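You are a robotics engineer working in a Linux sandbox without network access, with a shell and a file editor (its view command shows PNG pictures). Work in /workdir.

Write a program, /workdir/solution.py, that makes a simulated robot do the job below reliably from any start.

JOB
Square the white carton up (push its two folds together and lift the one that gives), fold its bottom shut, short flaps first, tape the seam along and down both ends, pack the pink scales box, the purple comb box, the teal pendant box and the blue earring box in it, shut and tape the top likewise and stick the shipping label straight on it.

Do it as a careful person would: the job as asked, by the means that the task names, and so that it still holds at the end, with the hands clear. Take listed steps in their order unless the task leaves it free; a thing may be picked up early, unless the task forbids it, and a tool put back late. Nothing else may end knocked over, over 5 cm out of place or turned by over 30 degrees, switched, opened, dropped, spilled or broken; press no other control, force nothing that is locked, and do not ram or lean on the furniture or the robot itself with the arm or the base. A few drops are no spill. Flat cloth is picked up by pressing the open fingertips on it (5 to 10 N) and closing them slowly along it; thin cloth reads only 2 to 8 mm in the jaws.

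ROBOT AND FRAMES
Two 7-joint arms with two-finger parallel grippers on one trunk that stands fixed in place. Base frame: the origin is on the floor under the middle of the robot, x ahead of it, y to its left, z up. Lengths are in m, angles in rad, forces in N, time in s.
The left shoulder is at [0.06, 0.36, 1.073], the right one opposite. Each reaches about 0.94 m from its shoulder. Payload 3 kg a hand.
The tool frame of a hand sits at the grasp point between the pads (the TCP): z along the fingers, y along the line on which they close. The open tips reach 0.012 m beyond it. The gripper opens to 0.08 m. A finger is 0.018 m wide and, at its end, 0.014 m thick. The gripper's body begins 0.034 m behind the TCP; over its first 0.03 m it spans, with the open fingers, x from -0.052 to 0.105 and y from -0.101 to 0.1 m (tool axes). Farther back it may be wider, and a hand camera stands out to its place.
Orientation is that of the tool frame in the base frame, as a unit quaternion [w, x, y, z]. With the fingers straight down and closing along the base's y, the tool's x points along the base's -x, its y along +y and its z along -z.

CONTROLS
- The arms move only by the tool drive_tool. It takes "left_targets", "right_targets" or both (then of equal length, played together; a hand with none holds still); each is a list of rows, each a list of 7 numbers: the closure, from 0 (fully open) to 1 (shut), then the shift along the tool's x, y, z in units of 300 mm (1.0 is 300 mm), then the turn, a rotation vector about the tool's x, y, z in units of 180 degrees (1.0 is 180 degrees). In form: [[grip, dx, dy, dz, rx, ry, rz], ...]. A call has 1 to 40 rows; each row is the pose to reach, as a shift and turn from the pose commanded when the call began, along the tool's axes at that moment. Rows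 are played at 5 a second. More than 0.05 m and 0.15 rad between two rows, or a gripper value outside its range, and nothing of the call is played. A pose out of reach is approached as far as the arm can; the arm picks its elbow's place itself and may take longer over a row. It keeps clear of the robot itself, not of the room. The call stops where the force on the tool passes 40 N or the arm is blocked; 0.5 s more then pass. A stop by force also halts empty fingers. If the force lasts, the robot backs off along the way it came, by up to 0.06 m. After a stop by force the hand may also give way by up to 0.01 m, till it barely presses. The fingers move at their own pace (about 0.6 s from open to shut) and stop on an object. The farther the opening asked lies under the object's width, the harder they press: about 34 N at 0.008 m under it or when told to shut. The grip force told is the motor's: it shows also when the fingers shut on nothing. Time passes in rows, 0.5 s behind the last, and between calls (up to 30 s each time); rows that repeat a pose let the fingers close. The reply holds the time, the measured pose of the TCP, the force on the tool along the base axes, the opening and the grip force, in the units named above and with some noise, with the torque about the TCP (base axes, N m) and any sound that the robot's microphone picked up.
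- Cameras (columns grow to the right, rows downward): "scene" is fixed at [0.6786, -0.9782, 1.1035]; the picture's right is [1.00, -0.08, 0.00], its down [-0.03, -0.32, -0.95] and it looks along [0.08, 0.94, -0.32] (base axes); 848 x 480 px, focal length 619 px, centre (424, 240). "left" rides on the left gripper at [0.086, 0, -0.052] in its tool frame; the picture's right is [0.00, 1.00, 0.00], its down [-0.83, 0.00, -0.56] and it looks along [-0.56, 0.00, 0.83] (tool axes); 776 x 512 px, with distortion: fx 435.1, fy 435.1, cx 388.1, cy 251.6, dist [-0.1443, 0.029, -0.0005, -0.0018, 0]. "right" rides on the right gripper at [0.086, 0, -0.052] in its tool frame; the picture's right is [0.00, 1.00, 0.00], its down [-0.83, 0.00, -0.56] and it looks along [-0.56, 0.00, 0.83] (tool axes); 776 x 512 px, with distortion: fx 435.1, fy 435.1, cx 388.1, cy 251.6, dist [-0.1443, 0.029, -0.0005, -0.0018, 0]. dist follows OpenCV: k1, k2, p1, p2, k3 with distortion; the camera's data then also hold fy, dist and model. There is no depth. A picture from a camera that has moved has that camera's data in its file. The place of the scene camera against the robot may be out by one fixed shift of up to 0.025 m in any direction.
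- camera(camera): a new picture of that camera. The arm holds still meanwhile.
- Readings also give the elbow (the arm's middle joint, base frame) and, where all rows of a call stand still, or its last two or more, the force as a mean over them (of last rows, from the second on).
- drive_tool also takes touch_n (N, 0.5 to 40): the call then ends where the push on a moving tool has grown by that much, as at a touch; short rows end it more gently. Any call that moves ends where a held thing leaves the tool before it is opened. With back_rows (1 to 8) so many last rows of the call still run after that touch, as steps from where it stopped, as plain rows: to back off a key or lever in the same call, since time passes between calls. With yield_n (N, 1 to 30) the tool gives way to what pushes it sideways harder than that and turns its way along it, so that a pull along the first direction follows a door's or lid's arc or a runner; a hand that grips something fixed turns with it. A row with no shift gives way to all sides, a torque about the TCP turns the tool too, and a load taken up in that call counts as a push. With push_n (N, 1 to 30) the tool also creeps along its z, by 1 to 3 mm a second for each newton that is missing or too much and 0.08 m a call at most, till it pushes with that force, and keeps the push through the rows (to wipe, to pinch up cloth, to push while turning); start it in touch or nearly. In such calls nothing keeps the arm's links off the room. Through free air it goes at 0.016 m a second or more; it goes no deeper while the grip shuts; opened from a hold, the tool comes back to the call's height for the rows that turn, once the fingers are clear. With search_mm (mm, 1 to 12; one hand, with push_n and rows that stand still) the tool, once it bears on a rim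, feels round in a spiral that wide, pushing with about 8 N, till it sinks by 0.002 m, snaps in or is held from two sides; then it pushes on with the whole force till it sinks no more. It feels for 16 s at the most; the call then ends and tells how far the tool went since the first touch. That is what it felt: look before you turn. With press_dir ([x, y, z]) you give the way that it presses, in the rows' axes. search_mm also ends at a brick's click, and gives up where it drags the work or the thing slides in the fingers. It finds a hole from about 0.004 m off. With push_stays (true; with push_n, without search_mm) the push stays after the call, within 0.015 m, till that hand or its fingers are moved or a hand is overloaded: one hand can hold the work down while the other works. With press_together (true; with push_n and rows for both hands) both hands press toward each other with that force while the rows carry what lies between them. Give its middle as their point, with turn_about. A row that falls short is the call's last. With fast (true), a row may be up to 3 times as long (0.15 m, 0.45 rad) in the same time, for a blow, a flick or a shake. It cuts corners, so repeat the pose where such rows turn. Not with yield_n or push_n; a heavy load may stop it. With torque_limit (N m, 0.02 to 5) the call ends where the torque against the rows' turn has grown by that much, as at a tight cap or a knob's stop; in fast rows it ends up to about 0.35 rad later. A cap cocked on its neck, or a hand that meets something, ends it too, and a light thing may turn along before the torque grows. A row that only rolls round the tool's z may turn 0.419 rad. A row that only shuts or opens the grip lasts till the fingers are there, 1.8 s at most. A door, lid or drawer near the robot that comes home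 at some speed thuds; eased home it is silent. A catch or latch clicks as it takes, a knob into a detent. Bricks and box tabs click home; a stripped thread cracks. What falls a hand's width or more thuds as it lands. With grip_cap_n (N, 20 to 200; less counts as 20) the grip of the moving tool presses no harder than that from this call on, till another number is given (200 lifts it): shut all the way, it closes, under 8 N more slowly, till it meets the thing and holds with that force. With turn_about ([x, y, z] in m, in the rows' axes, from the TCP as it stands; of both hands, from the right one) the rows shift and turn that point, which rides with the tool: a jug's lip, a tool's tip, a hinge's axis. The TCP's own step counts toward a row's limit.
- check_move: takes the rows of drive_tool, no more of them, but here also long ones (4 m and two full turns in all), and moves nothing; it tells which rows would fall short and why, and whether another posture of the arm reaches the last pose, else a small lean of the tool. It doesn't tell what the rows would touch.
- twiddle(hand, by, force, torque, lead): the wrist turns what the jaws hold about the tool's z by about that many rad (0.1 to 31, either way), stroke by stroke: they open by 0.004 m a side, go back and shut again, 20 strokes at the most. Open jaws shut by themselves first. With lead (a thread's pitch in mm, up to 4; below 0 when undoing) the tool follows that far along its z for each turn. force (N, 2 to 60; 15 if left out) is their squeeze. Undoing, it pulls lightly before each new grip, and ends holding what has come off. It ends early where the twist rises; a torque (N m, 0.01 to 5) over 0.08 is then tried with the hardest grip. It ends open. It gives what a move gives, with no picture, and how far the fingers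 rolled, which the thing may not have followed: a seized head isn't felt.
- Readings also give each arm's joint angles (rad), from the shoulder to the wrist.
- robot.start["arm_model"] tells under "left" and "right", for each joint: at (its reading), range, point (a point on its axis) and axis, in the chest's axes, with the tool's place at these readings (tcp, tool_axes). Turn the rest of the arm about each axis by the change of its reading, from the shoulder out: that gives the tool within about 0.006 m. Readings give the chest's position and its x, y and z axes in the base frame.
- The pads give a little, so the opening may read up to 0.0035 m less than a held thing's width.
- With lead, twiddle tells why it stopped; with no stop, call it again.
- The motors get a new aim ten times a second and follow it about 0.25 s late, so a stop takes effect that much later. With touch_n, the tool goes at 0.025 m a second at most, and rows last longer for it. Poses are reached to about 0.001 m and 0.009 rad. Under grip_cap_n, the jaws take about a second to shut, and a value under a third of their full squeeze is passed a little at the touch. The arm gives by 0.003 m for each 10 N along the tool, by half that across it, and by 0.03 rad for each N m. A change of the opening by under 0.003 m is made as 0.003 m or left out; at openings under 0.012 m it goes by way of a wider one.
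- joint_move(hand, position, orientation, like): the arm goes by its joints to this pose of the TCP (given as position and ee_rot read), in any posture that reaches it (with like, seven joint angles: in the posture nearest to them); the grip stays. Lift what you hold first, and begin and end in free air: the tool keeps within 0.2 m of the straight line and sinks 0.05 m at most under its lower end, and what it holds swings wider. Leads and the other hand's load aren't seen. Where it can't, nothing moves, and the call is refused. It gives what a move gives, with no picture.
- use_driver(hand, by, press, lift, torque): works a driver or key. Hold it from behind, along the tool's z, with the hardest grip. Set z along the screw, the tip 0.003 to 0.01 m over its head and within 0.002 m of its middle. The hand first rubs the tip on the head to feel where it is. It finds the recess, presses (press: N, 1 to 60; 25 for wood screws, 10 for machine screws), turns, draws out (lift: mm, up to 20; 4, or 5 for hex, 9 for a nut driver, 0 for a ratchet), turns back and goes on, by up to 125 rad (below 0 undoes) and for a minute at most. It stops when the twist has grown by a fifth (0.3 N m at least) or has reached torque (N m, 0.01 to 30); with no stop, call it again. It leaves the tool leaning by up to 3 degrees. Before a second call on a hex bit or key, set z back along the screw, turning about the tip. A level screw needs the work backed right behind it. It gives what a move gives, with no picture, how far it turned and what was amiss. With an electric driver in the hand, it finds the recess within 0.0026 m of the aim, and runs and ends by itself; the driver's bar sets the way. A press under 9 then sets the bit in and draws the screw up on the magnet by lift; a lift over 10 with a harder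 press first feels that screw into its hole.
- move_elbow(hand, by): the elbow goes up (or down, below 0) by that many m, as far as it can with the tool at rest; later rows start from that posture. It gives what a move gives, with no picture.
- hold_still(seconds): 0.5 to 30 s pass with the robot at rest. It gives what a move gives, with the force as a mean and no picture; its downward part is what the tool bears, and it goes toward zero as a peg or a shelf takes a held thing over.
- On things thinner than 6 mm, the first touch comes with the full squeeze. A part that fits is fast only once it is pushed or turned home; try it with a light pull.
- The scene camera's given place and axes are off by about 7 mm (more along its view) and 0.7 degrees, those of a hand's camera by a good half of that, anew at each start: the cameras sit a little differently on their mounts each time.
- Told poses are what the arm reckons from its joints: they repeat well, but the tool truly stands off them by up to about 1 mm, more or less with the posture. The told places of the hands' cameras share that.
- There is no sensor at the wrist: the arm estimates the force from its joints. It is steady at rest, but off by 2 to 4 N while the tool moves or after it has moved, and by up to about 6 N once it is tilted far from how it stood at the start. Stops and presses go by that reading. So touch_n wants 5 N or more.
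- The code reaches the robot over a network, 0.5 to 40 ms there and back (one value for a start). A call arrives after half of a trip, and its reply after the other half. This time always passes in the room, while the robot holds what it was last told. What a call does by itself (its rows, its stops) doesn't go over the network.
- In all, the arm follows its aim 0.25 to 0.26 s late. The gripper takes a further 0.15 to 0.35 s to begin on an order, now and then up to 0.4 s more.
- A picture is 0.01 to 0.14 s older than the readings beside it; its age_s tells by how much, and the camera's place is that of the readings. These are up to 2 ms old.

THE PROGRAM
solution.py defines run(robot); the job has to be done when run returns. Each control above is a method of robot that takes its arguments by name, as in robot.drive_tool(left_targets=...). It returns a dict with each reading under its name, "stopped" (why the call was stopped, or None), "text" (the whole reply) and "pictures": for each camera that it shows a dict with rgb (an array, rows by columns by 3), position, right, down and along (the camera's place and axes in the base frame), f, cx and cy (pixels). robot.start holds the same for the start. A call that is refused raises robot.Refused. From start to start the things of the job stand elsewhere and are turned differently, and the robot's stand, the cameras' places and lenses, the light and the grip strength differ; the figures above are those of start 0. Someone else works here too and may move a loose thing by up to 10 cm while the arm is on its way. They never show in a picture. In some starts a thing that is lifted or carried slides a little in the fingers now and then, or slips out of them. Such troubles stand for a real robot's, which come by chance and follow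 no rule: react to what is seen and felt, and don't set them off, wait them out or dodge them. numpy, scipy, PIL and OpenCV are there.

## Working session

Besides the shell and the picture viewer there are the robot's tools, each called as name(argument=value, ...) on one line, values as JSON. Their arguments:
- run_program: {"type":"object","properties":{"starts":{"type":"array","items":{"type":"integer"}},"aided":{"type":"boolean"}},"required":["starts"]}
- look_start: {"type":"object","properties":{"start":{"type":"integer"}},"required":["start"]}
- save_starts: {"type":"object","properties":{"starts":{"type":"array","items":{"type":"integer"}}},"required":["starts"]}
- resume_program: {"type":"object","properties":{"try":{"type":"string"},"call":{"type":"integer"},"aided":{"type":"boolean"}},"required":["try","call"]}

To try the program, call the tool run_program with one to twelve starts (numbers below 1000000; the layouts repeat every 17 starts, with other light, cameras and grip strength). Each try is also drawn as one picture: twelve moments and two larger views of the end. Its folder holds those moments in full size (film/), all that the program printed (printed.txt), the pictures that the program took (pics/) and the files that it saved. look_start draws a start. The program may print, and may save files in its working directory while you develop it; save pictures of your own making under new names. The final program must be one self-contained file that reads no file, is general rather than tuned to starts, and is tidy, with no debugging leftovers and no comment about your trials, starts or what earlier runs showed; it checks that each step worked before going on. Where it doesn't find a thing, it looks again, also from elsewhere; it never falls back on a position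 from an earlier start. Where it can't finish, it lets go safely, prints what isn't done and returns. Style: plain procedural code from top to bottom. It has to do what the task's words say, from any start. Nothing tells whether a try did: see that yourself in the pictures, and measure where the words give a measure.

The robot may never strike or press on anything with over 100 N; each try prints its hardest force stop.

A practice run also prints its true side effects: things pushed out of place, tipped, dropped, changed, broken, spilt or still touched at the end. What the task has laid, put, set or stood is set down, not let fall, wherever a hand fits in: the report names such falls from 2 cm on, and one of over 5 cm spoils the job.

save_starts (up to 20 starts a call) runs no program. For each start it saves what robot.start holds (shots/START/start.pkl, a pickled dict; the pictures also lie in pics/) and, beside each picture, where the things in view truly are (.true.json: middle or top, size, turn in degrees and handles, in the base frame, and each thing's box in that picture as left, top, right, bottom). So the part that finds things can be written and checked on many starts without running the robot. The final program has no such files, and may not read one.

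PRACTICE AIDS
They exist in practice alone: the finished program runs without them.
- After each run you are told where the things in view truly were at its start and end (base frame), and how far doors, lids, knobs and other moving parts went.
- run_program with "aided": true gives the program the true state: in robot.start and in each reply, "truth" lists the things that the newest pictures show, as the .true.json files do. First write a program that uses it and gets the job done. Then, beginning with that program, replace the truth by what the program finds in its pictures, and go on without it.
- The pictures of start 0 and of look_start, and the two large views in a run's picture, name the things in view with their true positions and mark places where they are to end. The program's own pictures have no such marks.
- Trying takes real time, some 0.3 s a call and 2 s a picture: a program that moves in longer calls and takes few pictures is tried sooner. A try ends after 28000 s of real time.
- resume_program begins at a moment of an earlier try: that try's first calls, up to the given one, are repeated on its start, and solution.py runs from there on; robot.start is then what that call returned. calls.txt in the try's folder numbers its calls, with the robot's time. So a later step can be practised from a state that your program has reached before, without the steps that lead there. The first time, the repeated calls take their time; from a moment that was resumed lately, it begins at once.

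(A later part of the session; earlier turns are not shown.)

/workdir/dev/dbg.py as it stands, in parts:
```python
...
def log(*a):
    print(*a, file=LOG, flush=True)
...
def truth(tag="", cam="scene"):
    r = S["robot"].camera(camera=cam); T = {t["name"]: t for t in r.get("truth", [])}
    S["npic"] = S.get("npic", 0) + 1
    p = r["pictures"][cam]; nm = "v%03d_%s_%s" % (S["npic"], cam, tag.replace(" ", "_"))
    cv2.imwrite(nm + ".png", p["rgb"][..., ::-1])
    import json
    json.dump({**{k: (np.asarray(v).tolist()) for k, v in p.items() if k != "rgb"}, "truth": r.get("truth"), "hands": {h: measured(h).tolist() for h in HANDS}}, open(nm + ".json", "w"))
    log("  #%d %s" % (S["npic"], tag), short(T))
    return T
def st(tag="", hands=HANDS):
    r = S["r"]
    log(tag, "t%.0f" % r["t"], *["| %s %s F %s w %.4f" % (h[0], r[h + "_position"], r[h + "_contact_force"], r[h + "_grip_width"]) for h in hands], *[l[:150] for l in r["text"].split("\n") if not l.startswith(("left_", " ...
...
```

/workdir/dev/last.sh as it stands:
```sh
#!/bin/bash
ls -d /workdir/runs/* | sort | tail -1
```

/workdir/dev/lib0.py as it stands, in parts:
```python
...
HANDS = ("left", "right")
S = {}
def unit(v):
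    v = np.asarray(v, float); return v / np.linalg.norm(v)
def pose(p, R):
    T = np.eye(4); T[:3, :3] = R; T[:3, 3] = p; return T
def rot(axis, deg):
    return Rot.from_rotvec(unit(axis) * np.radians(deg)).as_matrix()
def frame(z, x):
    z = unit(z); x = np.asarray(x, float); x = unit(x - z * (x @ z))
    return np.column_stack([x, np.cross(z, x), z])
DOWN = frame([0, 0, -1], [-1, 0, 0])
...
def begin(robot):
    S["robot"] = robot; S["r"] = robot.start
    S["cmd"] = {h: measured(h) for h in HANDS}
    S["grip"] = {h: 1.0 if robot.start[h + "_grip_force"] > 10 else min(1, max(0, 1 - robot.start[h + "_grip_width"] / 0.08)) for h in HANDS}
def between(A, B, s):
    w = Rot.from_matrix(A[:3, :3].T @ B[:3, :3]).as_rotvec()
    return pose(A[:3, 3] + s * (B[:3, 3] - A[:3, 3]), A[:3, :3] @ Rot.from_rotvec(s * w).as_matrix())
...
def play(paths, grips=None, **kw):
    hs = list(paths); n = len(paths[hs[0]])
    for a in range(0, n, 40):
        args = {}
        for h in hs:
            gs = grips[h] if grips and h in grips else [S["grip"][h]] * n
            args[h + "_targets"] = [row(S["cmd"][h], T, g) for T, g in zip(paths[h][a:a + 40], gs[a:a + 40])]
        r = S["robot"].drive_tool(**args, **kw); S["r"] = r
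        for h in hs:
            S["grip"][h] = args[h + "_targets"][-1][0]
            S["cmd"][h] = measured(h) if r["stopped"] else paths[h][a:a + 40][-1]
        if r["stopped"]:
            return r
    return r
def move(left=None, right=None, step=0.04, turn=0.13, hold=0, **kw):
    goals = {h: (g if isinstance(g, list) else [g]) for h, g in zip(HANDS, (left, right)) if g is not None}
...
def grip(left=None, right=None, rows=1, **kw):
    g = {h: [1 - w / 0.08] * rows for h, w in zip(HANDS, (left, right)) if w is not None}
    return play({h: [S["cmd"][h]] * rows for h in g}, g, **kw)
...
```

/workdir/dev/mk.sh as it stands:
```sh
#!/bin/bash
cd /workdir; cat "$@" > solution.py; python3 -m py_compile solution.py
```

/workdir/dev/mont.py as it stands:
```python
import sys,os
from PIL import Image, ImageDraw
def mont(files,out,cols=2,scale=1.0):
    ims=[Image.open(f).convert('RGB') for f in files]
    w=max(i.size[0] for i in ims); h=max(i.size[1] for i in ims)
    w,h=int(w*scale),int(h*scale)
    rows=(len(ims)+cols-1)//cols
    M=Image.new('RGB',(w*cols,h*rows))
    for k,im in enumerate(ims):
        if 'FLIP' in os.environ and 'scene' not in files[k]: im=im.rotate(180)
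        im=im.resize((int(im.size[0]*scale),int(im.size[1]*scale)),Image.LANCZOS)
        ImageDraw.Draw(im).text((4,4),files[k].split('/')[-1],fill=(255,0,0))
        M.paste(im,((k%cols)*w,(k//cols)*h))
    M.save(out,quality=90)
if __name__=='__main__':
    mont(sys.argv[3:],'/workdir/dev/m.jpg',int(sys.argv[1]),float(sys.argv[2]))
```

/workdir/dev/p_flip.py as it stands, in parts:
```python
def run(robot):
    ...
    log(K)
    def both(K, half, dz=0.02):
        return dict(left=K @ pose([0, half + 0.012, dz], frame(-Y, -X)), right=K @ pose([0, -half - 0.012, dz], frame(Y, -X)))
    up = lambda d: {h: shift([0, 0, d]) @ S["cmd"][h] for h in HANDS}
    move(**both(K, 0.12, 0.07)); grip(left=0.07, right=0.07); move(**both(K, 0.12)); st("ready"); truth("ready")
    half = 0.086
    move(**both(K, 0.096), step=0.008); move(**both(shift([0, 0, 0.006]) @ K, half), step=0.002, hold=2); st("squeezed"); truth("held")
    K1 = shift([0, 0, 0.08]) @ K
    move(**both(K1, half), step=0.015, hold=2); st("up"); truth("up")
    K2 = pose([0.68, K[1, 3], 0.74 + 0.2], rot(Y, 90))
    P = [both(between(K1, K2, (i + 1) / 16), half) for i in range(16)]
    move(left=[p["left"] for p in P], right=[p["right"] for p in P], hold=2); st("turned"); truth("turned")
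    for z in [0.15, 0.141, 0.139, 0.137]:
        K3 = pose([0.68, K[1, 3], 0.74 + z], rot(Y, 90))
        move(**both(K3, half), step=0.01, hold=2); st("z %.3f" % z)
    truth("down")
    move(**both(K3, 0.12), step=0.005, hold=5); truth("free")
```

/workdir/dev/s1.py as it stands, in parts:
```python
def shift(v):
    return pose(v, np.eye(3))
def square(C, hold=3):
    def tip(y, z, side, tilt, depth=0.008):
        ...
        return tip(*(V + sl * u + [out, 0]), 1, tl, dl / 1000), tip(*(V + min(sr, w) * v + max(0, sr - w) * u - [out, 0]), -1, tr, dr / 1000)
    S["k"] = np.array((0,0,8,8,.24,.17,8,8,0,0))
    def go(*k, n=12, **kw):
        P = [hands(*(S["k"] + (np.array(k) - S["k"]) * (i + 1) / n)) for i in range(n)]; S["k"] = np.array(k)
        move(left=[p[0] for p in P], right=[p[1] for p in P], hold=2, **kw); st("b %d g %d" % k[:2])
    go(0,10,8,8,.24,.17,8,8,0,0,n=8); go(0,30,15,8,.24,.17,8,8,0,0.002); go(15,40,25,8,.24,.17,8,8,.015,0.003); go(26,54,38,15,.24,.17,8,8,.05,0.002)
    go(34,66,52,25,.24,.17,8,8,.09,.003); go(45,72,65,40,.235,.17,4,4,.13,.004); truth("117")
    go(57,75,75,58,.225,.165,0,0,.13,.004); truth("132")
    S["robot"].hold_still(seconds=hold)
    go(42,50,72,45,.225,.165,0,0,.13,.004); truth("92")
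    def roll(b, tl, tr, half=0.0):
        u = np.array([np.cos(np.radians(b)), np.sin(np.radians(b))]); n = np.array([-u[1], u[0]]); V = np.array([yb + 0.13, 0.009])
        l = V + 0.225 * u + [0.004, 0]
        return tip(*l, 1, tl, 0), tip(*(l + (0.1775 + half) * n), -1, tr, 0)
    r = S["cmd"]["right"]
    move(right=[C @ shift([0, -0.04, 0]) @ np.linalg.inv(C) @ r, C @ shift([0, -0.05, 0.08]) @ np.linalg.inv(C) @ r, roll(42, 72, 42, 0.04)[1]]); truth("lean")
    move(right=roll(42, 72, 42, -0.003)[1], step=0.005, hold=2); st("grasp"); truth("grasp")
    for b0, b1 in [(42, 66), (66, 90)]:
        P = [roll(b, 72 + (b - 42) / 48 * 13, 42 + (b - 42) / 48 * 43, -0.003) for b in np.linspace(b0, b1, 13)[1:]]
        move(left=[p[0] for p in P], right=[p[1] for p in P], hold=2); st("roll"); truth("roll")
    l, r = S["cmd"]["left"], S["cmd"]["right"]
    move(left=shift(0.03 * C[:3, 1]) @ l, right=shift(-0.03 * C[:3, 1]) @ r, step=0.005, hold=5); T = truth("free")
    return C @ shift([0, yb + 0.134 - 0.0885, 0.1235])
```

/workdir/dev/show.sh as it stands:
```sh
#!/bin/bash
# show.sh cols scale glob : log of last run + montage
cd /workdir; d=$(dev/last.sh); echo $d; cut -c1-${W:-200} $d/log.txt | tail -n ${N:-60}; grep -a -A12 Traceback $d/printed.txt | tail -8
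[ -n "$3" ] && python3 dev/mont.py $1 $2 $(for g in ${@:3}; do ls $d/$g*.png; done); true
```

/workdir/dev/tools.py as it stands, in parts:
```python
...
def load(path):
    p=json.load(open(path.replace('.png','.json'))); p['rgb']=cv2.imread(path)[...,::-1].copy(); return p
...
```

View /workdir/dev/m.jpg

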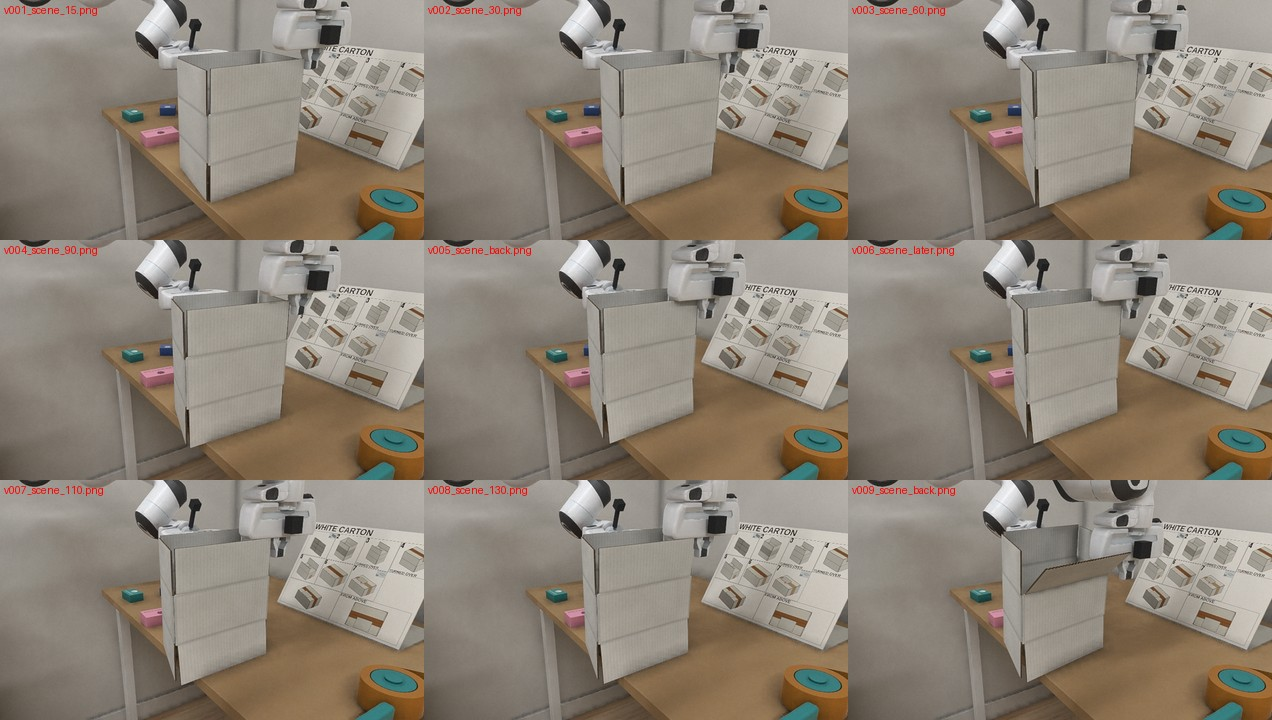

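```bash
cd /workdir && python3 - <<'E'
s=open('dev/lib0.py').read()
s=s.replace('''        r = S["robot"].drive_tool(**args, **kw); S["r"] = r
''','''        r = S["robot"].drive_tool(**args, **kw); S["r"] = r
        if "out of reach" in r["text"] and not r["stopped"]:
            r["stopped"] = "out of reach"
''')
s=s.replace('''        if r["stopped"]:
            return r
    return r''','''        trace()
        if r["stopped"]:
            return r
    return r''')
s=s.replace("def between(","def shift(v):\n    return pose(v, np.eye(3))\ndef between(")
s=s.replace('''for h in HANDS}
def shift''','''for h in HANDS}
    restore()
def shift''')
open('dev/lib0.py','w').write(s)
s=open('dev/dbg.py').read()
s+='''TRACE = open("trace.pkl", "wb")
def trace():
    pickle.dump({k: v for k, v in S.items() if k not in ("robot", "r")} | {"t": S["r"]["t"], "at": [S["r"][h + "_position"] for h in HANDS]}, TRACE); TRACE.flush()
    if S["r"]["stopped"] and "as much as was asked" not in S["r"]["text"]:
        log("   STOP", [l[:170] for l in S["r"]["text"].split("\\n") if "stopped" in l or "reach" in l])
def restore():
    import glob
    t = S["r"]["t"]; best = None
    if t <= 0: return
    for f in sorted(glob.glob("/workdir/runs/*/trace.pkl")):
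        with open(f, "rb") as fh:
            while True:
                try: e = pickle.load(fh)
                except Exception: break
                d = np.abs(np.array(e["at"]) - [S["r"][h + "_position"] for h in HANDS]).max()
                if -0.01 < t - e["t"] < 35 and d < 0.002 and (best is None or e["t"] > best["t"]): best = e
    log("restored", t, best and best["t"])
    if best: S.update({k: v for k, v in best.items() if k != "npic"})
'''
open('dev/dbg.py','w').write(s)
s=open('dev/s1.py').read()
s=s.replace("def shift(v):\n    return pose(v, np.eye(3))\n","")
i=s.index('    S["robot"].hold_still'); j=s.index('    def roll')
s=s[:i]+'''    l, r = S["cmd"]["left"], S["cmd"]["right"]; d = 0.012 * unit(l[:3, 3] - r[:3, 3])
    move(left=shift(-d) @ l, right=shift(d) @ r, step=0.0015, touch_n=6); st("limit"); truth("limit")
    S["robot"].hold_still(seconds=hold)
    go(68,45,78,58,.225,.165,0,0,.13,.004); go(70,20,78,52,.225,.165,0,0,.13,.004); truth("90")
'''+s[j:]
i=s.index('    r = S["cmd"]["right"]\n    move(right=[C'); j=s.index('    l, r = S["cmd"]["left"], S["cmd"]["right"]\n    move(left=shift(0.03')
s=s[:i]+'''    r = S["cmd"]["right"]
    move(right=shift(-0.03 * C[:3, 1]) @ r, step=0.005); truth("lean")
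    move(right=roll(90, 85, 85, 0.03)[1])
    move(left=[roll(b, 85, 85)[0] for b in np.linspace(70, 90, 11)], hold=2); st("roll"); truth("roll")
    move(right=roll(90, 85, 85, -0.001)[1], step=0.005, hold=2); st("both"); truth("both")
'''+s[j:]
s+='''def both(K, half, dz=0.02):
    return dict(left=K @ pose([0, half + 0.012, dz], frame(-Y, -X)), right=K @ pose([0, -half - 0.012, dz], frame(Y, -X)))
def stand(K, x):
    move(**both(K, 0.125, 0.07)); grip(left=0.07, right=0.07); move(**both(K, 0.125)); truth("ready")
    half = 0.086
    move(**both(K, 0.096), step=0.008); move(**both(shift([0, 0, 0.006]) @ K, half), step=0.002, hold=2); st("squeezed"); truth("held")
    K1 = shift([0, 0, 0.08]) @ K
    move(**both(K1, half), step=0.015)
    K2 = pose([x, K[1, 3], 0.74 + 0.2], rot(Y, 90))
    P = [both(between(K1, K2, (i + 1) / 16), half) for i in range(16)]
    move(left=[p["left"] for p in P], right=[p["right"] for p in P], hold=2); st("turned"); truth("turned")
    move(**both(pose([x, K[1, 3], 0.74 + 0.15], rot(Y, 90)), half), step=0.015)
    K3 = pose([x, K[1, 3], 0.74 + 0.135], rot(Y, 90))
    move(**both(K3, half), step=0.003, hold=2); st("down"); truth("down")
    move(**both(K3, 0.12), step=0.005, hold=5); truth("free")
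    S["K"] = pose([x, K[1, 3], 0.9265], np.eye(3))
    move(left=shift([0, 0.03, 0.1]) @ S["cmd"]["left"], right=shift([0, -0.03, 0.1]) @ S["cmd"]["right"])
'''
open('dev/s1.py','w').write(s)
E
cat > dev/p.py <<'E'
def run(robot):
    begin(robot)
    T = {t["name"]: t for t in robot.start["truth"]}
    c = np.array(T["white carton"]["centre"]); a = T["white carton"]["yaw"] + 90
    stand(square(pose([c[0], c[1], 0.74], rot(Z, a))), 0.65)
    K = S["K"]
    R = rot(Z, -90) @ DOWN
    move(right=K @ pose([0.10, -0.1, 0.14], R)); grip(right=0)
    def tip(phi, r=0.07):
        a = np.radians(phi)
        p = np.array([0.1218 - r * np.sin(a) + 0.002 * np.cos(a), -0.028, r * np.cos(a) + 0.002 * np.sin(a)])
        return K @ pose(p + [0.014, 0, 0.012], R)
    move(right=shift([0.015, 0, 0.035]) @ tip(0)); move(right=shift([0.015, 0, 0]) @ tip(0), hold=3); st("0", ["right"])
    for a in (15, 30, 45):
        move(right=[tip(p) for p in np.linspace(a - 15, a, 7)], hold=3, touch_n=10); st("%d" % a, ["right"]); truth("%d" % a)
E
dev/mk.sh dev/lib0.py dev/dbg.py dev/s1.py dev/p.py
```

```text
(no output)
```

run_program(starts=[9], aided=true)

```text
start 9: the program ran to its end; ended at 99 s after 59 calls; force stops 0; side effects: parcel left bottom is still touched; picture: runs/018_start9/film.png
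truly, at the start (base frame, m): white carton middle [0.725, -0.065, 0.742], turned -90.0 degrees; pink scales box middle [0.586, 0.123, 0.756], turned 176.0 degrees; white carton inside top [0.68, -0.065, 0.828], turned -90.0 degrees; purple comb box middle [0.718, 0.169, 0.752], turned 80.0 degrees; teal pendant box middle [0.59, 0.364, 0.754], turned -85.0 degrees; blue earring box middle [0.723, 0.354, 0.755], turned 147.0 degrees; shipping label middle [0.83, 0.17, 0.815], turned -90.0 degrees; white carton back bottom flap middle [0.631, -0.235, 0.752], turned to 0.0 degrees (shut 90.0, open 0.0); white carton right bottom flap middle [0.635, -0.27, 0.745], turned to -0.0 degrees (shut 90.0, open 0.0); white carton front bottom flap middle [0.631, -0.065, 0.742], turned to 0.0 degrees (shut 90.0, open 0.0); white carton left bottom flap middle [0.635, -0.03, 0.749], turned to 0.0 degrees (shut 90.0, open 0.0); white carton back wall middle [0.725, -0.235, 0.752], turned to 178.0 degrees (shut 90.0, open 0.0); white carton right wall middle [0.725, -0.271, 0.745], turned to 2.0 degrees (shut 90.0, open 0.0); white carton left wall middle [0.725, -0.03, 0.749], turned to 2.0 degrees (shut 90.0, open 0.0); white carton back top flap middle [0.819, -0.235, 0.752], turned to 0.0 degrees (shut 90.0, open 0.0); white carton right top flap middle [0.815, -0.27, 0.745], turned to -0.0 degrees (shut 90.0, open 0.0)
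truly, at the end (base frame, m): white carton middle [0.618, -0.056, 0.876], turned 178.0 degrees; pink scales box middle [0.586, 0.123, 0.756], turned 176.0 degrees; white carton inside top [0.616, -0.142, 0.921], turned 178.0 degrees; purple comb box middle [0.718, 0.169, 0.752], turned 80.0 degrees; teal pendant box middle [0.59, 0.364, 0.754], turned -85.0 degrees; blue earring box middle [0.723, 0.354, 0.755], turned 147.0 degrees; shipping label middle [0.83, 0.17, 0.815], turned -90.0 degrees; white carton left bottom flap middle [0.722, -0.144, 0.966], turned to 4.6 degrees (shut 90.0, open 0.0); white carton front bottom flap middle [0.618, -0.056, 0.97], turned to 0.0 degrees (shut 90.0, open 0.0); white carton left wall middle [0.725, -0.145, 0.876], turned to 81.4 degrees (shut 90.0, open 0.0); white carton back bottom flap middle [0.589, -0.227, 0.97], turned to 0.0 degrees (shut 90.0, open 0.0); white carton back wall middle [0.589, -0.227, 0.876], turned to 98.6 degrees (shut 90.0, open 0.0); white carton left top flap middle [0.725, -0.145, 0.787], turned to 0.1 degrees (shut 90.0, open 0.0); white carton front top flap middle [0.618, -0.056, 0.783], turned to 0.2 degrees (shut 90.0, open 0.0); white carton right bottom flap middle [0.482, -0.138, 0.966], turned to 0.1 degrees (shut 90.0, open 0.0); white carton back top flap middle [0.589, -0.227, 0.783], turned to 0.1 degrees (shut 90.0, open 0.0)
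truly, parts that move: white carton back bottom flap turns from 90 (shut) to 0 (open) degrees: 0 at the start, 0 to 0 on the way, 0 at the end; white carton right bottom flap turns from 90 (shut) to 0 (open) degrees: -0 at the start, -0 to 0.1 on the way, 0.1 at the end; white carton front bottom flap turns from 90 (shut) to 0 (open) degrees: 0 at the start, 0 to 0 on the way, 0 at the end; white carton left bottom flap turns from 90 (shut) to 0 (open) degrees: 0 at the start, 0 to 4.9 on the way, 4.6 at the end; white carton back wall turns from 90 (shut) to 0 (open) degrees: 178 at the start, 45.3 to 178 on the way, 98.6 at the end; white carton right wall turns from 90 (shut) to 0 (open) degrees: 2 at the start, 2 to 134.7 on the way, 84.5 at the end; white carton left wall turns from 90 (shut) to 0 (open) degrees: 2 at the start, 2 to 134.7 on the way, 81.4 at the end; white carton back top flap turns from 90 (shut) to 0 (open) degrees: 0 at the start, 0 to 0.1 on the way, 0.1 at the end
```

```bash
cd /workdir && N=27 dev/show.sh 3 0.5 v01[2-9]; tail -n 14 $(dev/last.sh)/calls.txt | tr '\n' ';'
```

```text
/workdir/runs/018_start9
  #2 132 [0.723, 0.02, 0.848] yaw -89.0 tilt 63 lw=130.2 
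limit t39 | l [0.7254, 0.0731, 0.9305] F [-2.1, 4.5, -1.3] w 0.0500 | r [0.7252, -0.1111, 0.9006] F [-0.1, -1.5, 0.7] w 0.0500 stopped in row 8 (right hand): the force on the tool changed by as much a
  #3 limit [0.724, 0.017, 0.85] yaw -90.0 tilt 66 lw=134.7 
b 68 g 45 t46 | l [0.7246, 0.0436, 0.9511] F [-3.2, 4.3, 0.1] w 0.0500 | r [0.7246, -0.1891, 0.8579] F [0.3, -1.2, -0.1] w 0.0500
b 70 g 20 t49 | l [0.7247, 0.0351, 0.9541] F [-1.8, 4.3, 0.2] w 0.0500 | r [0.7246, -0.2247, 0.8023] F [-1.5, 0.1, -1.3] w 0.0500
  #4 90 [0.722, -0.021, 0.861] yaw -90.0 tilt 78 lw=78.1 
  #5 lean [0.722, -0.021, 0.861] yaw -90.0 tilt 78 lw=78.1 
roll t56 | l [0.7244, -0.0416, 0.966] F [-3.2, 4.4, 0.7] w 0.0500 | r [0.7246, -0.2755, 0.9655] F [1.0, -2.4, 0.4] w 0.0500
  #6 roll [0.722, -0.052, 0.863] yaw 90.0 tilt 93 lw=92.7 
both t58 | l [0.7244, -0.0412, 0.966] F [-3.1, 5.5, 0.9] w 0.0500 | r [0.7249, -0.2447, 0.9654] F [1.2, -4.3, 0.6] w 0.0500
  #7 both [0.722, -0.051, 0.863] yaw 89.0 tilt 92 lw=92.5 
  #8 free [0.722, -0.046, 0.863] yaw -90.0 tilt 90 lw=89.9 
  #9 ready [0.722, -0.046, 0.863] yaw -90.0 tilt 90 lw=89.8 
squeezed t70 | l [0.7259, -0.0426, 0.8893] F [-3.4, 10.5, -0.5] w 0.0700 | r [0.7253, -0.2446, 0.8883] F [0.9, -7.8, 0.4] w 0.0700
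  #10 held [0.722, -0.057, 0.865] yaw -80.0 tilt 90 lw=89.9 
turned t76 | l [0.6702, -0.0425, 0.9391] F [-1.0, 9.5, 0.4] w 0.0700 | r [0.6704, -0.2447, 0.9389] F [0.1, -6.4, 0.5] w 0.0700
  #11 turned [0.646, -0.057, 0.943] yaw 180.0 tilt 90 lw=90.4 
down t79 | l [0.6707, -0.0424, 0.8742] F [-1.7, 10.1, -1.2] w 0.0700 | r [0.6705, -0.2445, 0.8736] F [-0.6, -8.0, -0.1] w 0.0700
  #12 down [0.646, -0.057, 0.878] yaw 180.0 tilt 90 lw=90.3 
  #13 free [0.645, -0.056, 0.876] yaw 180.0 tilt 90 lw=90.4 
0 t91 | r [0.8029, -0.1721, 1.0074] F [1.5, -0.8, 0.7] w 0.0000
15 t94 | r [0.7699, -0.1721, 1.0059] F [0.5, 0.5, 1.8] w 0.0000
  #14 15 [0.643, -0.057, 0.876] yaw 180.0 tilt 90 lb=1.0 lw=85.4 
30 t96 | r [0.7533, -0.1714, 1.0027] F [2.2, -0.2, 6.5] w 0.0000
  #15 30 [0.633, -0.056, 0.876] yaw 179.0 tilt 90 lb=4.9 lw=84.5 
45 t99 | r [0.7381, -0.1712, 0.9913] F [2.0, -0.5, 5.5] w 0.0000
  #16 45 [0.618, -0.056, 0.876] yaw 178.0 tilt 90 lb=4.6 lw=81.4 
46 79.1 s camera;47 82.1 s drive_tool;48 82.1 s camera;49 83.3 s drive_tool;50 86.6 s drive_tool;51 88.1 s drive_tool;52 89.5 s drive_tool;53 90.9 s drive_tool;54 93.8 s drive_tool;55 93.8 s camera;56 96.4 s drive_tool;57 96.5 s camera;58 99.0 s drive_tool;59 99.1 s camera;
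```

```bash
cd /workdir && cat > dev/s2.py <<'E'
def short_pose(K, end, inward, z, tilt):
    """end=+1 far (right hand), -1 near (left hand); the inner fingertip's outer edge is `inward` inside the crease, z above it."""
    R = rot(Y, -tilt) @ rot(Z, -90 * end) @ DOWN
    edge = np.array([0, 0.054 * np.sign(R[0, 1]) * -end, 0.012])
    return K @ pose(np.array([end * (0.1218 - inward), 0, z]) - R @ edge, R)
def shorts(K, pts, **kw):
    move(left=[short_pose(K, -1, a, z, 0) for a, z, t in pts], right=[short_pose(K, 1, a, z, t) for a, z, t in pts], **kw)
E
cat > dev/p.py <<'E'
def run(robot):
    begin(robot)
    K = pose([0.645, -0.143, 0.9265], np.eye(3))
    grip(left=0.08, right=0.08)
    move(left=K @ pose([-0.18, 0.15, 0.13], rot(X, -30) @ rot(Z, 90) @ DOWN), right=K @ pose([0.12, -0.16, 0.13], rot(X, 30) @ rot(Z, -90) @ DOWN))
    shorts(K, [(-0.015, 0.115, 25), (-0.015, 0.072, 22)], hold=3); st("0"); truth("0")
    shorts(K, [(0.005, 0.072, 20)], step=0.004, hold=3); st("5"); truth("5")
    shorts(K, [(0.02, 0.069, 18)], step=0.004, hold=3); st("15"); truth("15")
    shorts(K, [(0.032, 0.062, 16), (0.042, 0.045, 14)], step=0.004, hold=3); st("45"); truth("45")
    shorts(K, [(0.042, 0.003, 10)], step=0.004, hold=3, touch_n=20); st("90"); truth("90")
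    shorts(K, [(0.042, 0.10, 10)], step=0.006, hold=3); st("up"); truth("up")
    robot.hold_still(seconds=10); truth("later")
E
dev/mk.sh dev/lib0.py dev/dbg.py dev/s1.py dev/s2.py dev/p.py
```

```text
(no output)
```

resume_program(try="018_start9", call=49, aided=true)

```text
start 9: the program ran to its end; ended at 106 s after 16 calls; force stops 0; side effects: none; picture: runs/019_start9/film.png
truly, at the start (base frame, m): white carton middle [0.725, -0.065, 0.742], turned -90.0 degrees; pink scales box middle [0.586, 0.123, 0.756], turned 176.0 degrees; white carton inside top [0.68, -0.065, 0.828], turned -90.0 degrees; purple comb box middle [0.718, 0.169, 0.752], turned 80.0 degrees; teal pendant box middle [0.59, 0.364, 0.754], turned -85.0 degrees; blue earring box middle [0.723, 0.354, 0.755], turned 147.0 degrees; shipping label middle [0.83, 0.17, 0.815], turned -90.0 degrees; white carton back bottom flap middle [0.631, -0.235, 0.752], turned to 0.0 degrees (shut 90.0, open 0.0); white carton right bottom flap middle [0.635, -0.27, 0.745], turned to -0.0 degrees (shut 90.0, open 0.0); white carton front bottom flap middle [0.631, -0.065, 0.742], turned to 0.0 degrees (shut 90.0, open 0.0); white carton left bottom flap middle [0.635, -0.03, 0.749], turned to 0.0 degrees (shut 90.0, open 0.0); white carton back wall middle [0.725, -0.235, 0.752], turned to 178.0 degrees (shut 90.0, open 0.0); white carton right wall middle [0.725, -0.271, 0.745], turned to 2.0 degrees (shut 90.0, open 0.0); white carton left wall middle [0.725, -0.03, 0.749], turned to 2.0 degrees (shut 90.0, open 0.0); white carton back top flap middle [0.819, -0.235, 0.752], turned to 0.0 degrees (shut 90.0, open 0.0); white carton right top flap middle [0.815, -0.27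, 0.745], turned to -0.0 degrees (shut 90.0, open 0.0)
truly, at the end (base frame, m): white carton middle [0.645, -0.056, 0.876], turned 180.0 degrees; pink scales box middle [0.586, 0.123, 0.756], turned 176.0 degrees; purple comb box middle [0.718, 0.169, 0.752], turned 80.0 degrees; teal pendant box middle [0.59, 0.364, 0.754], turned -85.0 degrees; blue earring box middle [0.723, 0.354, 0.755], turned 147.0 degrees; shipping label middle [0.83, 0.17, 0.815], turned -90.0 degrees; white carton right bottom flap middle [0.523, -0.143, 0.966], turned to 0.1 degrees (shut 90.0, open 0.0); white carton left bottom flap middle [0.767, -0.144, 0.966], turned to 0.1 degrees (shut 90.0, open 0.0); white carton right wall middle [0.523, -0.143, 0.876], turned to 90.4 degrees (shut 90.0, open 0.0); white carton left wall middle [0.767, -0.144, 0.876], turned to 90.4 degrees (shut 90.0, open 0.0); white carton back bottom flap middle [0.646, -0.23, 0.97], turned to 0.0 degrees (shut 90.0, open 0.0); white carton front bottom flap middle [0.645, -0.056, 0.97], turned to 0.0 degrees (shut 90.0, open 0.0); white carton right top flap middle [0.523, -0.143, 0.787], turned to 0.0 degrees (shut 90.0, open 0.0); white carton back wall middle [0.646, -0.23, 0.876], turned to 89.6 degrees (shut 90.0, open 0.0); white carton left top flap middle [0.767, -0.144, 0.787], turned to 0.1 degrees (shut 90.0, open 0.0); white carton front top flap middle [0.645, -0.057, 0.783], turned to 0.2 degrees (shut 90.0, open 0.0)
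truly, parts that move: white carton back bottom flap turns from 90 (shut) to 0 (open) degrees: 0 at the start, 0 to 0 on the way, 0 at the end; white carton right bottom flap turns from 90 (shut) to 0 (open) degrees: -0 at the start, -0 to 0.1 on the way, 0.1 at the end; white carton front bottom flap turns from 90 (shut) to 0 (open) degrees: 0 at the start, 0 to 0 on the way, 0 at the end; white carton left bottom flap turns from 90 (shut) to 0 (open) degrees: 0 at the start, 0 to 0.1 on the way, 0.1 at the end; white carton back wall turns from 90 (shut) to 0 (open) degrees: 178 at the start, 45.3 to 178 on the way, 89.6 at the end; white carton right wall turns from 90 (shut) to 0 (open) degrees: 2 at the start, 2 to 134.7 on the way, 90.4 at the end; white carton left wall turns from 90 (shut) to 0 (open) degrees: 2 at the start, 2 to 134.7 on the way, 90.4 at the end; white carton back top flap turns from 90 (shut) to 0 (open) degrees: 0 at the start, 0 to 0.1 on the way, 0.1 at the end
```

```bash
cd /workdir && N=27 dev/show.sh 3 0.5 v00[13456]; tail -n 14 $(dev/last.sh)/calls.txt | tr '\n' ';'
```

```text
/workdir/runs/019_start9
restored 83.3 83.3
   STOP ['left hand out of reach, approached as far as the arm can: row 6 (row 6: the arm would meet the other arm; short by 0.013 m and 0.035 rad)', 'stopped in row 7 (left hand): the arm was blocked
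0 t89 | l [0.4552, -0.1184, 1.0541] F [0.7, 0.9, -0.2] w 0.0799 | r [0.8168, -0.1674, 1.0713] F [0.1, 1.0, 1.6] w 0.0799 left hand out of reach, approached as far as the arm can: row 6 (row 6: the arm
  #1 0 [0.645, -0.056, 0.876] yaw 180.0 tilt 90 lw=90.4 
   STOP ['right hand out of reach, approached as far as the arm can: row 10 (row 10: the arm would meet the other arm; short by 0.004 m and 0.0 rad)']
5 t92 | l [0.4678, -0.1374, 1.0226] F [0.0, 0.1, 0.7] w 0.0799 | r [0.8121, -0.1542, 1.0446] F [1.0, -0.7, 2.3] w 0.0799 right hand out of reach, approached as far as the arm can: row 10 (row 10: the 
  #2 5 [0.645, -0.056, 0.876] yaw 180.0 tilt 90 lw=90.4 
   STOP ['stopped in row 2 (left hand): the arm was blocked (arm near the other arm); the commanded pose is now the measured one']
15 t93 | l [0.4681, -0.1371, 1.0227] F [0.2, 0.6, -0.2] w 0.0799 | r [0.8122, -0.1542, 1.0447] F [1.2, 0.4, 2.1] w 0.0799 stops so far: 2 stopped in row 2 (left hand): the arm was blocked (arm near th
  #3 15 [0.645, -0.056, 0.876] yaw 180.0 tilt 90 lw=90.4 
   STOP ['stopped in row 2 (left hand): the arm was blocked (arm near the other arm); the commanded pose is now the measured one']
45 t94 | l [0.4681, -0.1372, 1.0228] F [0.0, 0.5, -0.1] w 0.0799 | r [0.8122, -0.1543, 1.0446] F [0.8, 0.4, 1.7] w 0.0799 stops so far: 3 stopped in row 2 (left hand): the arm was blocked (arm near th
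  #4 45 [0.645, -0.056, 0.876] yaw 180.0 tilt 90 lw=90.4 
   STOP ['left hand out of reach, approached as far as the arm can: row 1 (row 1: the arm would meet the other arm; short by 0.003 m and 0.0 rad)']
90 t95 | l [0.468, -0.1372, 1.0228] F [-0.1, 0.5, -0.1] w 0.0799 | r [0.8108, -0.1539, 1.0402] F [0.4, 0.4, 2.2] w 0.0799 left hand out of reach, approached as far as the arm can: row 1 (row 1: the ar
  #5 90 [0.645, -0.056, 0.876] yaw 180.0 tilt 90 lw=90.4 
   STOP ['stopped in row 1 (left hand): the arm was blocked (arm near the other arm); the commanded pose is now the measured one']
up t96 | l [0.468, -0.1372, 1.0227] F [0.5, 0.6, -0.2] w 0.0799 | r [0.8109, -0.1542, 1.0406] F [0.8, 0.0, 2.5] w 0.0799 stops so far: 4 stopped in row 1 (left hand): the arm was blocked (arm near the
  #6 up [0.645, -0.056, 0.876] yaw 180.0 tilt 90 lw=90.4 
  #7 later [0.645, -0.056, 0.876] yaw 180.0 tilt 90 lw=90.4 
52 89.1 s drive_tool;53 89.1 s camera;54 92.2 s drive_tool;55 92.2 s camera;56 93.0 s drive_tool;57 93.0 s camera;58 93.8 s drive_tool;59 93.8 s camera;60 94.7 s drive_tool;61 94.8 s camera;62 95.5 s drive_tool;63 95.5 s camera;64 106.1 s hold_still;65 106.1 s camera;
```

View /workdir/dev/m.jpg

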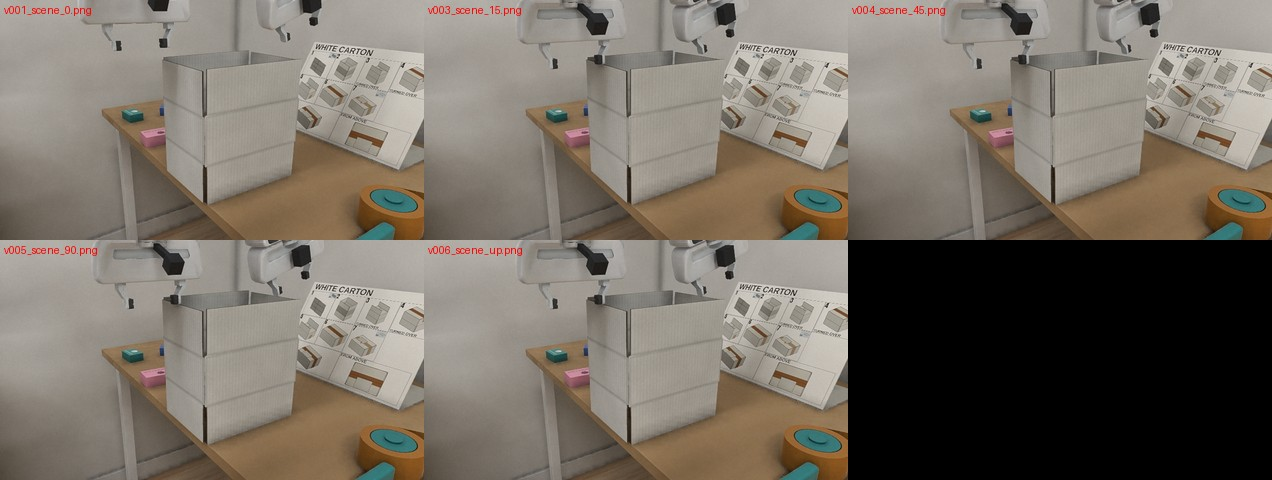

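```bash
cd /workdir && sed -i 's/R = rot(Y, -tilt) @ rot(Z, -90 \* end) @ DOWN/R = rot(X, 20 * end) @ rot(Y, -tilt) @ rot(Z, -90 * end) @ DOWN/' dev/s2.py && dev/mk.sh dev/lib0.py dev/dbg.py dev/s1.py dev/s2.py dev/p.py
```

```text
(no output)
```

resume_program(try="018_start9", call=49, aided=true)

```text
start 9: the program ran to its end; ended at 116 s after 16 calls; force stops 0; side effects: none; picture: runs/020_start9/film.png
truly, at the start (base frame, m): white carton middle [0.725, -0.065, 0.742], turned -90.0 degrees; pink scales box middle [0.586, 0.123, 0.756], turned 176.0 degrees; white carton inside top [0.68, -0.065, 0.828], turned -90.0 degrees; purple comb box middle [0.718, 0.169, 0.752], turned 80.0 degrees; teal pendant box middle [0.59, 0.364, 0.754], turned -85.0 degrees; blue earring box middle [0.723, 0.354, 0.755], turned 147.0 degrees; shipping label middle [0.83, 0.17, 0.815], turned -90.0 degrees; white carton back bottom flap middle [0.631, -0.235, 0.752], turned to 0.0 degrees (shut 90.0, open 0.0); white carton right bottom flap middle [0.635, -0.27, 0.745], turned to -0.0 degrees (shut 90.0, open 0.0); white carton front bottom flap middle [0.631, -0.065, 0.742], turned to 0.0 degrees (shut 90.0, open 0.0); white carton left bottom flap middle [0.635, -0.03, 0.749], turned to 0.0 degrees (shut 90.0, open 0.0); white carton back wall middle [0.725, -0.235, 0.752], turned to 178.0 degrees (shut 90.0, open 0.0); white carton right wall middle [0.725, -0.271, 0.745], turned to 2.0 degrees (shut 90.0, open 0.0); white carton left wall middle [0.725, -0.03, 0.749], turned to 2.0 degrees (shut 90.0, open 0.0); white carton back top flap middle [0.819, -0.235, 0.752], turned to 0.0 degrees (shut 90.0, open 0.0); white carton right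 top flap middle [0.815, -0.27, 0.745], turned to -0.0 degrees (shut 90.0, open 0.0)
truly, at the end (base frame, m): white carton middle [0.651, -0.058, 0.876], turned 179.0 degrees; pink scales box middle [0.586, 0.123, 0.756], turned 176.0 degrees; white carton inside top [0.65, -0.144, 0.921], turned 179.0 degrees; teal pendant box middle [0.59, 0.364, 0.754], turned -85.0 degrees; blue earring box middle [0.723, 0.354, 0.755], turned 147.0 degrees; white carton right bottom flap middle [0.55, -0.144, 0.957], turned to 39.2 degrees (shut 90.0, open 0.0); white carton left bottom flap middle [0.739, -0.144, 0.956], turned to 39.7 degrees (shut 90.0, open 0.0); white carton right wall middle [0.523, -0.142, 0.876], turned to 86.2 degrees (shut 90.0, open 0.0); white carton left wall middle [0.766, -0.146, 0.876], turned to 86.2 degrees (shut 90.0, open 0.0); white carton back bottom flap middle [0.638, -0.232, 0.97], turned to -1.4 degrees (shut 90.0, open 0.0); white carton front bottom flap middle [0.651, -0.057, 0.97], turned to -1.5 degrees (shut 90.0, open 0.0); white carton back wall middle [0.638, -0.231, 0.876], turned to 93.8 degrees (shut 90.0, open 0.0); white carton right top flap middle [0.523, -0.142, 0.787], turned to 0.0 degrees (shut 90.0, open 0.0); white carton left top flap middle [0.766, -0.146, 0.787], turned to 0.1 degrees (shut 90.0, open 0.0); white carton back top flap middle [0.638, -0.23, 0.783], turned to 0.5 degrees (shut 90.0, open 0.0); white carton front top flap middle [0.651, -0.058, 0.783], turned to 0.3 degrees (shut 90.0, open 0.0)
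truly, parts that move: white carton back bottom flap turns from 90 (shut) to 0 (open) degrees: 0 at the start, -2.1 to 0 on the way, -1.4 at the end; white carton right bottom flap turns from 90 (shut) to 0 (open) degrees: -0 at the start, -0 to 77.2 on the way, 39.2 at the end; white carton front bottom flap turns from 90 (shut) to 0 (open) degrees: 0 at the start, -2.3 to 0 on the way, -1.5 at the end; white carton left bottom flap turns from 90 (shut) to 0 (open) degrees: 0 at the start, 0 to 77.9 on the way, 39.7 at the end; white carton back wall turns from 90 (shut) to 0 (open) degrees: 178 at the start, 89.6 to 178 on the way, 93.8 at the end; white carton right wall turns from 90 (shut) to 0 (open) degrees: 2 at the start, 2 to 90.4 on the way, 86.2 at the end; white carton left wall turns from 90 (shut) to 0 (open) degrees: 2 at the start, 2 to 90.4 on the way, 86.2 at the end; white carton back top flap turns from 90 (shut) to 0 (open) degrees: 0 at the start, 0 to 0.5 on the way, 0.5 at the end
```

```bash
cd /workdir && N=27 W=170 dev/show.sh 3 0.5 v00[13456]; tail -n 14 $(dev/last.sh)/calls.txt | tr '\n' ';'
```

```text
/workdir/runs/020_start9
restored 83.3 83.3
0 t90 | l [0.4541, -0.1382, 1.0103] F [-0.1, 0.2, -1.1] w 0.0799 | r [0.8271, -0.1544, 1.0274] F [-0.3, -0.7, 1.5] w 0.0799
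  #1 0 [0.645, -0.056, 0.876] yaw 180.0 tilt 90 lw=90.4 
5 t92 | l [0.4734, -0.1381, 1.0095] F [-2.3, 1.1, -0.2] w 0.0799 | r [0.8087, -0.1533, 1.0261] F [2.6, -0.4, 1.1] w 0.0798
  #2 5 [0.645, -0.056, 0.876] yaw 180.0 tilt 90 lb=6.5 lw=88.7 rb=5.8 
15 t94 | l [0.4879, -0.1387, 1.0076] F [-4.4, 0.7, 0.2] w 0.0797 | r [0.7952, -0.1533, 1.0213] F [4.3, -0.3, 2.6] w 0.0797
  #3 15 [0.651, -0.057, 0.876] yaw 179.0 tilt 90 lb=16.5 lw=86.6 rb=15.6 
45 t97 | l [0.5113, -0.1384, 0.9855] F [-0.4, 1.4, 5.3] w 0.0799 | r [0.7742, -0.1515, 0.9967] F [1.1, -0.8, 7.8] w 0.0798
  #4 45 [0.651, -0.057, 0.876] yaw 179.0 tilt 90 ft=0.6 lb=42.3 lw=86.6 rb=41.6 
90 t101 | l [0.5147, -0.1374, 0.9466] F [5.9, 1.3, 9.1] w 0.0799 | r [0.774, -0.1497, 0.9545] F [-5.5, -2.7, 12.8] w 0.0799
  #5 90 [0.651, -0.056, 0.876] yaw 179.0 tilt 90 Bb=-2.1 fb=-2.3 ft=0.8 lb=77.9 lw=87.3 rb=77.2 
up t105 | l [0.5106, -0.1382, 1.038] F [-0.1, 1.0, -1.1] w 0.0799 | r [0.7761, -0.1509, 1.046] F [-0.7, 0.9, 2.1] w 0.0799
  #6 up [0.651, -0.058, 0.876] yaw 179.0 tilt 90 Bb=-1.4 Bt=0.5 fb=-1.5 lb=39.7 lw=86.2 rb=39.2 
  #7 later [0.651, -0.058, 0.876] yaw 179.0 tilt 90 Bb=-1.4 Bt=0.5 fb=-1.5 lb=39.7 lw=86.2 rb=39.2 
52 89.5 s drive_tool;53 89.5 s camera;54 91.7 s drive_tool;55 91.8 s camera;56 93.7 s drive_tool;57 93.8 s camera;58 97.0 s drive_tool;59 97.0 s camera;60 100.6 s drive_tool;61 100.6 s camera;62 105.2 s drive_tool;63 105.2 s camera;64 115.8 s hold_still;65 115.8 s camera;
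```

View /workdir/dev/m.jpg

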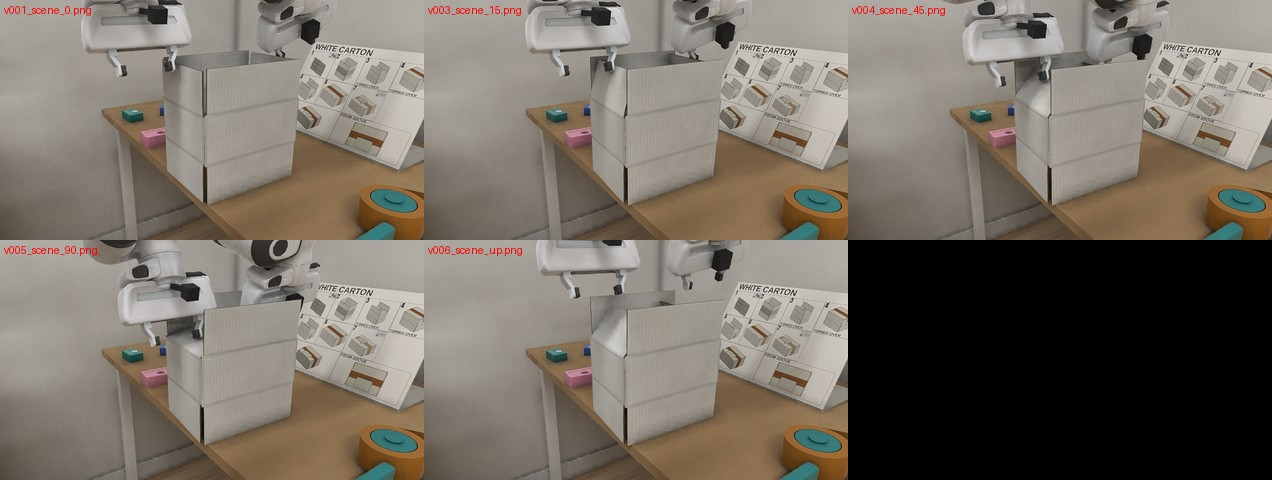

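```bash
cd /workdir && cat > dev/p.py <<'E'
def run(robot):
    begin(robot)
    K = pose([0.645, -0.143, 0.9265], np.eye(3))
    for z in (-0.008, -0.018, -0.028, -0.036):
        shorts(K, [(0.042, z, 8)], step=0.003, hold=3, touch_n=20); st("z %.3f" % z); truth("z")
    shorts(K, [(0.042, 0.10, 10)], step=0.006, hold=3); st("up"); truth("up")
E
dev/mk.sh dev/lib0.py dev/dbg.py dev/s1.py dev/s2.py dev/p.py
```

```text
(no output)
```

resume_program(try="020_start9", call=60, aided=true)

```text
start 9: the program ran to its end; ended at 114 s after 10 calls; force stops 0; side effects: none; picture: runs/021_start9/film.png
truly, at the start (base frame, m): white carton middle [0.725, -0.065, 0.742], turned -90.0 degrees; pink scales box middle [0.586, 0.123, 0.756], turned 176.0 degrees; white carton inside top [0.68, -0.065, 0.828], turned -90.0 degrees; purple comb box middle [0.718, 0.169, 0.752], turned 80.0 degrees; teal pendant box middle [0.59, 0.364, 0.754], turned -85.0 degrees; blue earring box middle [0.723, 0.354, 0.755], turned 147.0 degrees; shipping label middle [0.83, 0.17, 0.815], turned -90.0 degrees; white carton back bottom flap middle [0.631, -0.235, 0.752], turned to 0.0 degrees (shut 90.0, open 0.0); white carton right bottom flap middle [0.635, -0.27, 0.745], turned to -0.0 degrees (shut 90.0, open 0.0); white carton front bottom flap middle [0.631, -0.065, 0.742], turned to 0.0 degrees (shut 90.0, open 0.0); white carton left bottom flap middle [0.635, -0.03, 0.749], turned to 0.0 degrees (shut 90.0, open 0.0); white carton back wall middle [0.725, -0.235, 0.752], turned to 178.0 degrees (shut 90.0, open 0.0); white carton right wall middle [0.725, -0.271, 0.745], turned to 2.0 degrees (shut 90.0, open 0.0); white carton left wall middle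 [0.725, -0.03, 0.749], turned to 2.0 degrees (shut 90.0, open 0.0); white carton back top flap middle [0.819, -0.235, 0.752], turned to 0.0 degrees (shut 90.0, open 0.0); white carton right top flap middle [0.815, -0.27, 0.745], turned to -0.0 degrees (shut 90.0, open 0.0)
truly, at the end (base frame, m): white carton middle [0.649, -0.057, 0.876], turned 179.0 degrees; pink scales box middle [0.586, 0.123, 0.756], turned 176.0 degrees; white carton inside top [0.648, -0.143, 0.921], turned 179.0 degrees; teal pendant box middle [0.59, 0.364, 0.754], turned -85.0 degrees; blue earring box middle [0.723, 0.354, 0.755], turned 147.0 degrees; white carton right bottom flap middle [0.566, -0.143, 0.932], turned to 78.9 degrees (shut 90.0, open 0.0); white carton left bottom flap middle [0.725, -0.143, 0.933], turned to 77.2 degrees (shut 90.0, open 0.0); white carton right wall middle [0.524, -0.142, 0.876], turned to 88.1 degrees (shut 90.0, open 0.0); white carton left wall middle [0.767, -0.146, 0.876], turned to 88.1 degrees (shut 90.0, open 0.0); white carton back bottom flap middle [0.641, -0.231, 0.97], turned to -1.5 degrees (shut 90.0, open 0.0); white carton front bottom flap middle [0.65, -0.056, 0.97], turned to -1.5 degrees (shut 90.0, open 0.0); white carton back wall middle [0.641, -0.23, 0.876], turned to 91.9 degrees (shut 90.0, open 0.0); white carton right top flap middle [0.524, -0.141, 0.787], turned to 0.0 degrees (shut 90.0, open 0.0); white carton left top flap middle [0.767, -0.146, 0.787], turned to 0.1 degrees (shut 90.0, open 0.0); white carton back top flap middle [0.641, -0.23, 0.783], turned to 0.3 degrees (shut 90.0, open 0.0); white carton front top flap middle [0.649, -0.057, 0.783], turned to 0.6 degrees (shut 90.0, open 0.0)
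truly, parts that move: white carton back bottom flap turns from 90 (shut) to 0 (open) degrees: 0 at the start, -2.1 to 0 on the way, -1.5 at the end; white carton right bottom flap turns from 90 (shut) to 0 (open) degrees: -0 at the start, -0 to 142.6 on the way, 78.9 at the end; white carton front bottom flap turns from 90 (shut) to 0 (open) degrees: 0 at the start, -2.3 to 0 on the way, -1.5 at the end; white carton left bottom flap turns from 90 (shut) to 0 (open) degrees: 0 at the start, 0 to 139.4 on the way, 77.2 at the end; white carton back wall turns from 90 (shut) to 0 (open) degrees: 178 at the start, 89.6 to 178 on the way, 91.9 at the end; white carton right wall turns from 90 (shut) to 0 (open) degrees: 2 at the start, 2 to 90.4 on the way, 88.1 at the end; white carton left wall turns from 90 (shut) to 0 (open) degrees: 2 at the start, 2 to 90.4 on the way, 88.1 at the end; white carton back top flap turns from 90 (shut) to 0 (open) degrees: 0 at the start, 0 to 0.4 on the way, 0.3 at the end
```

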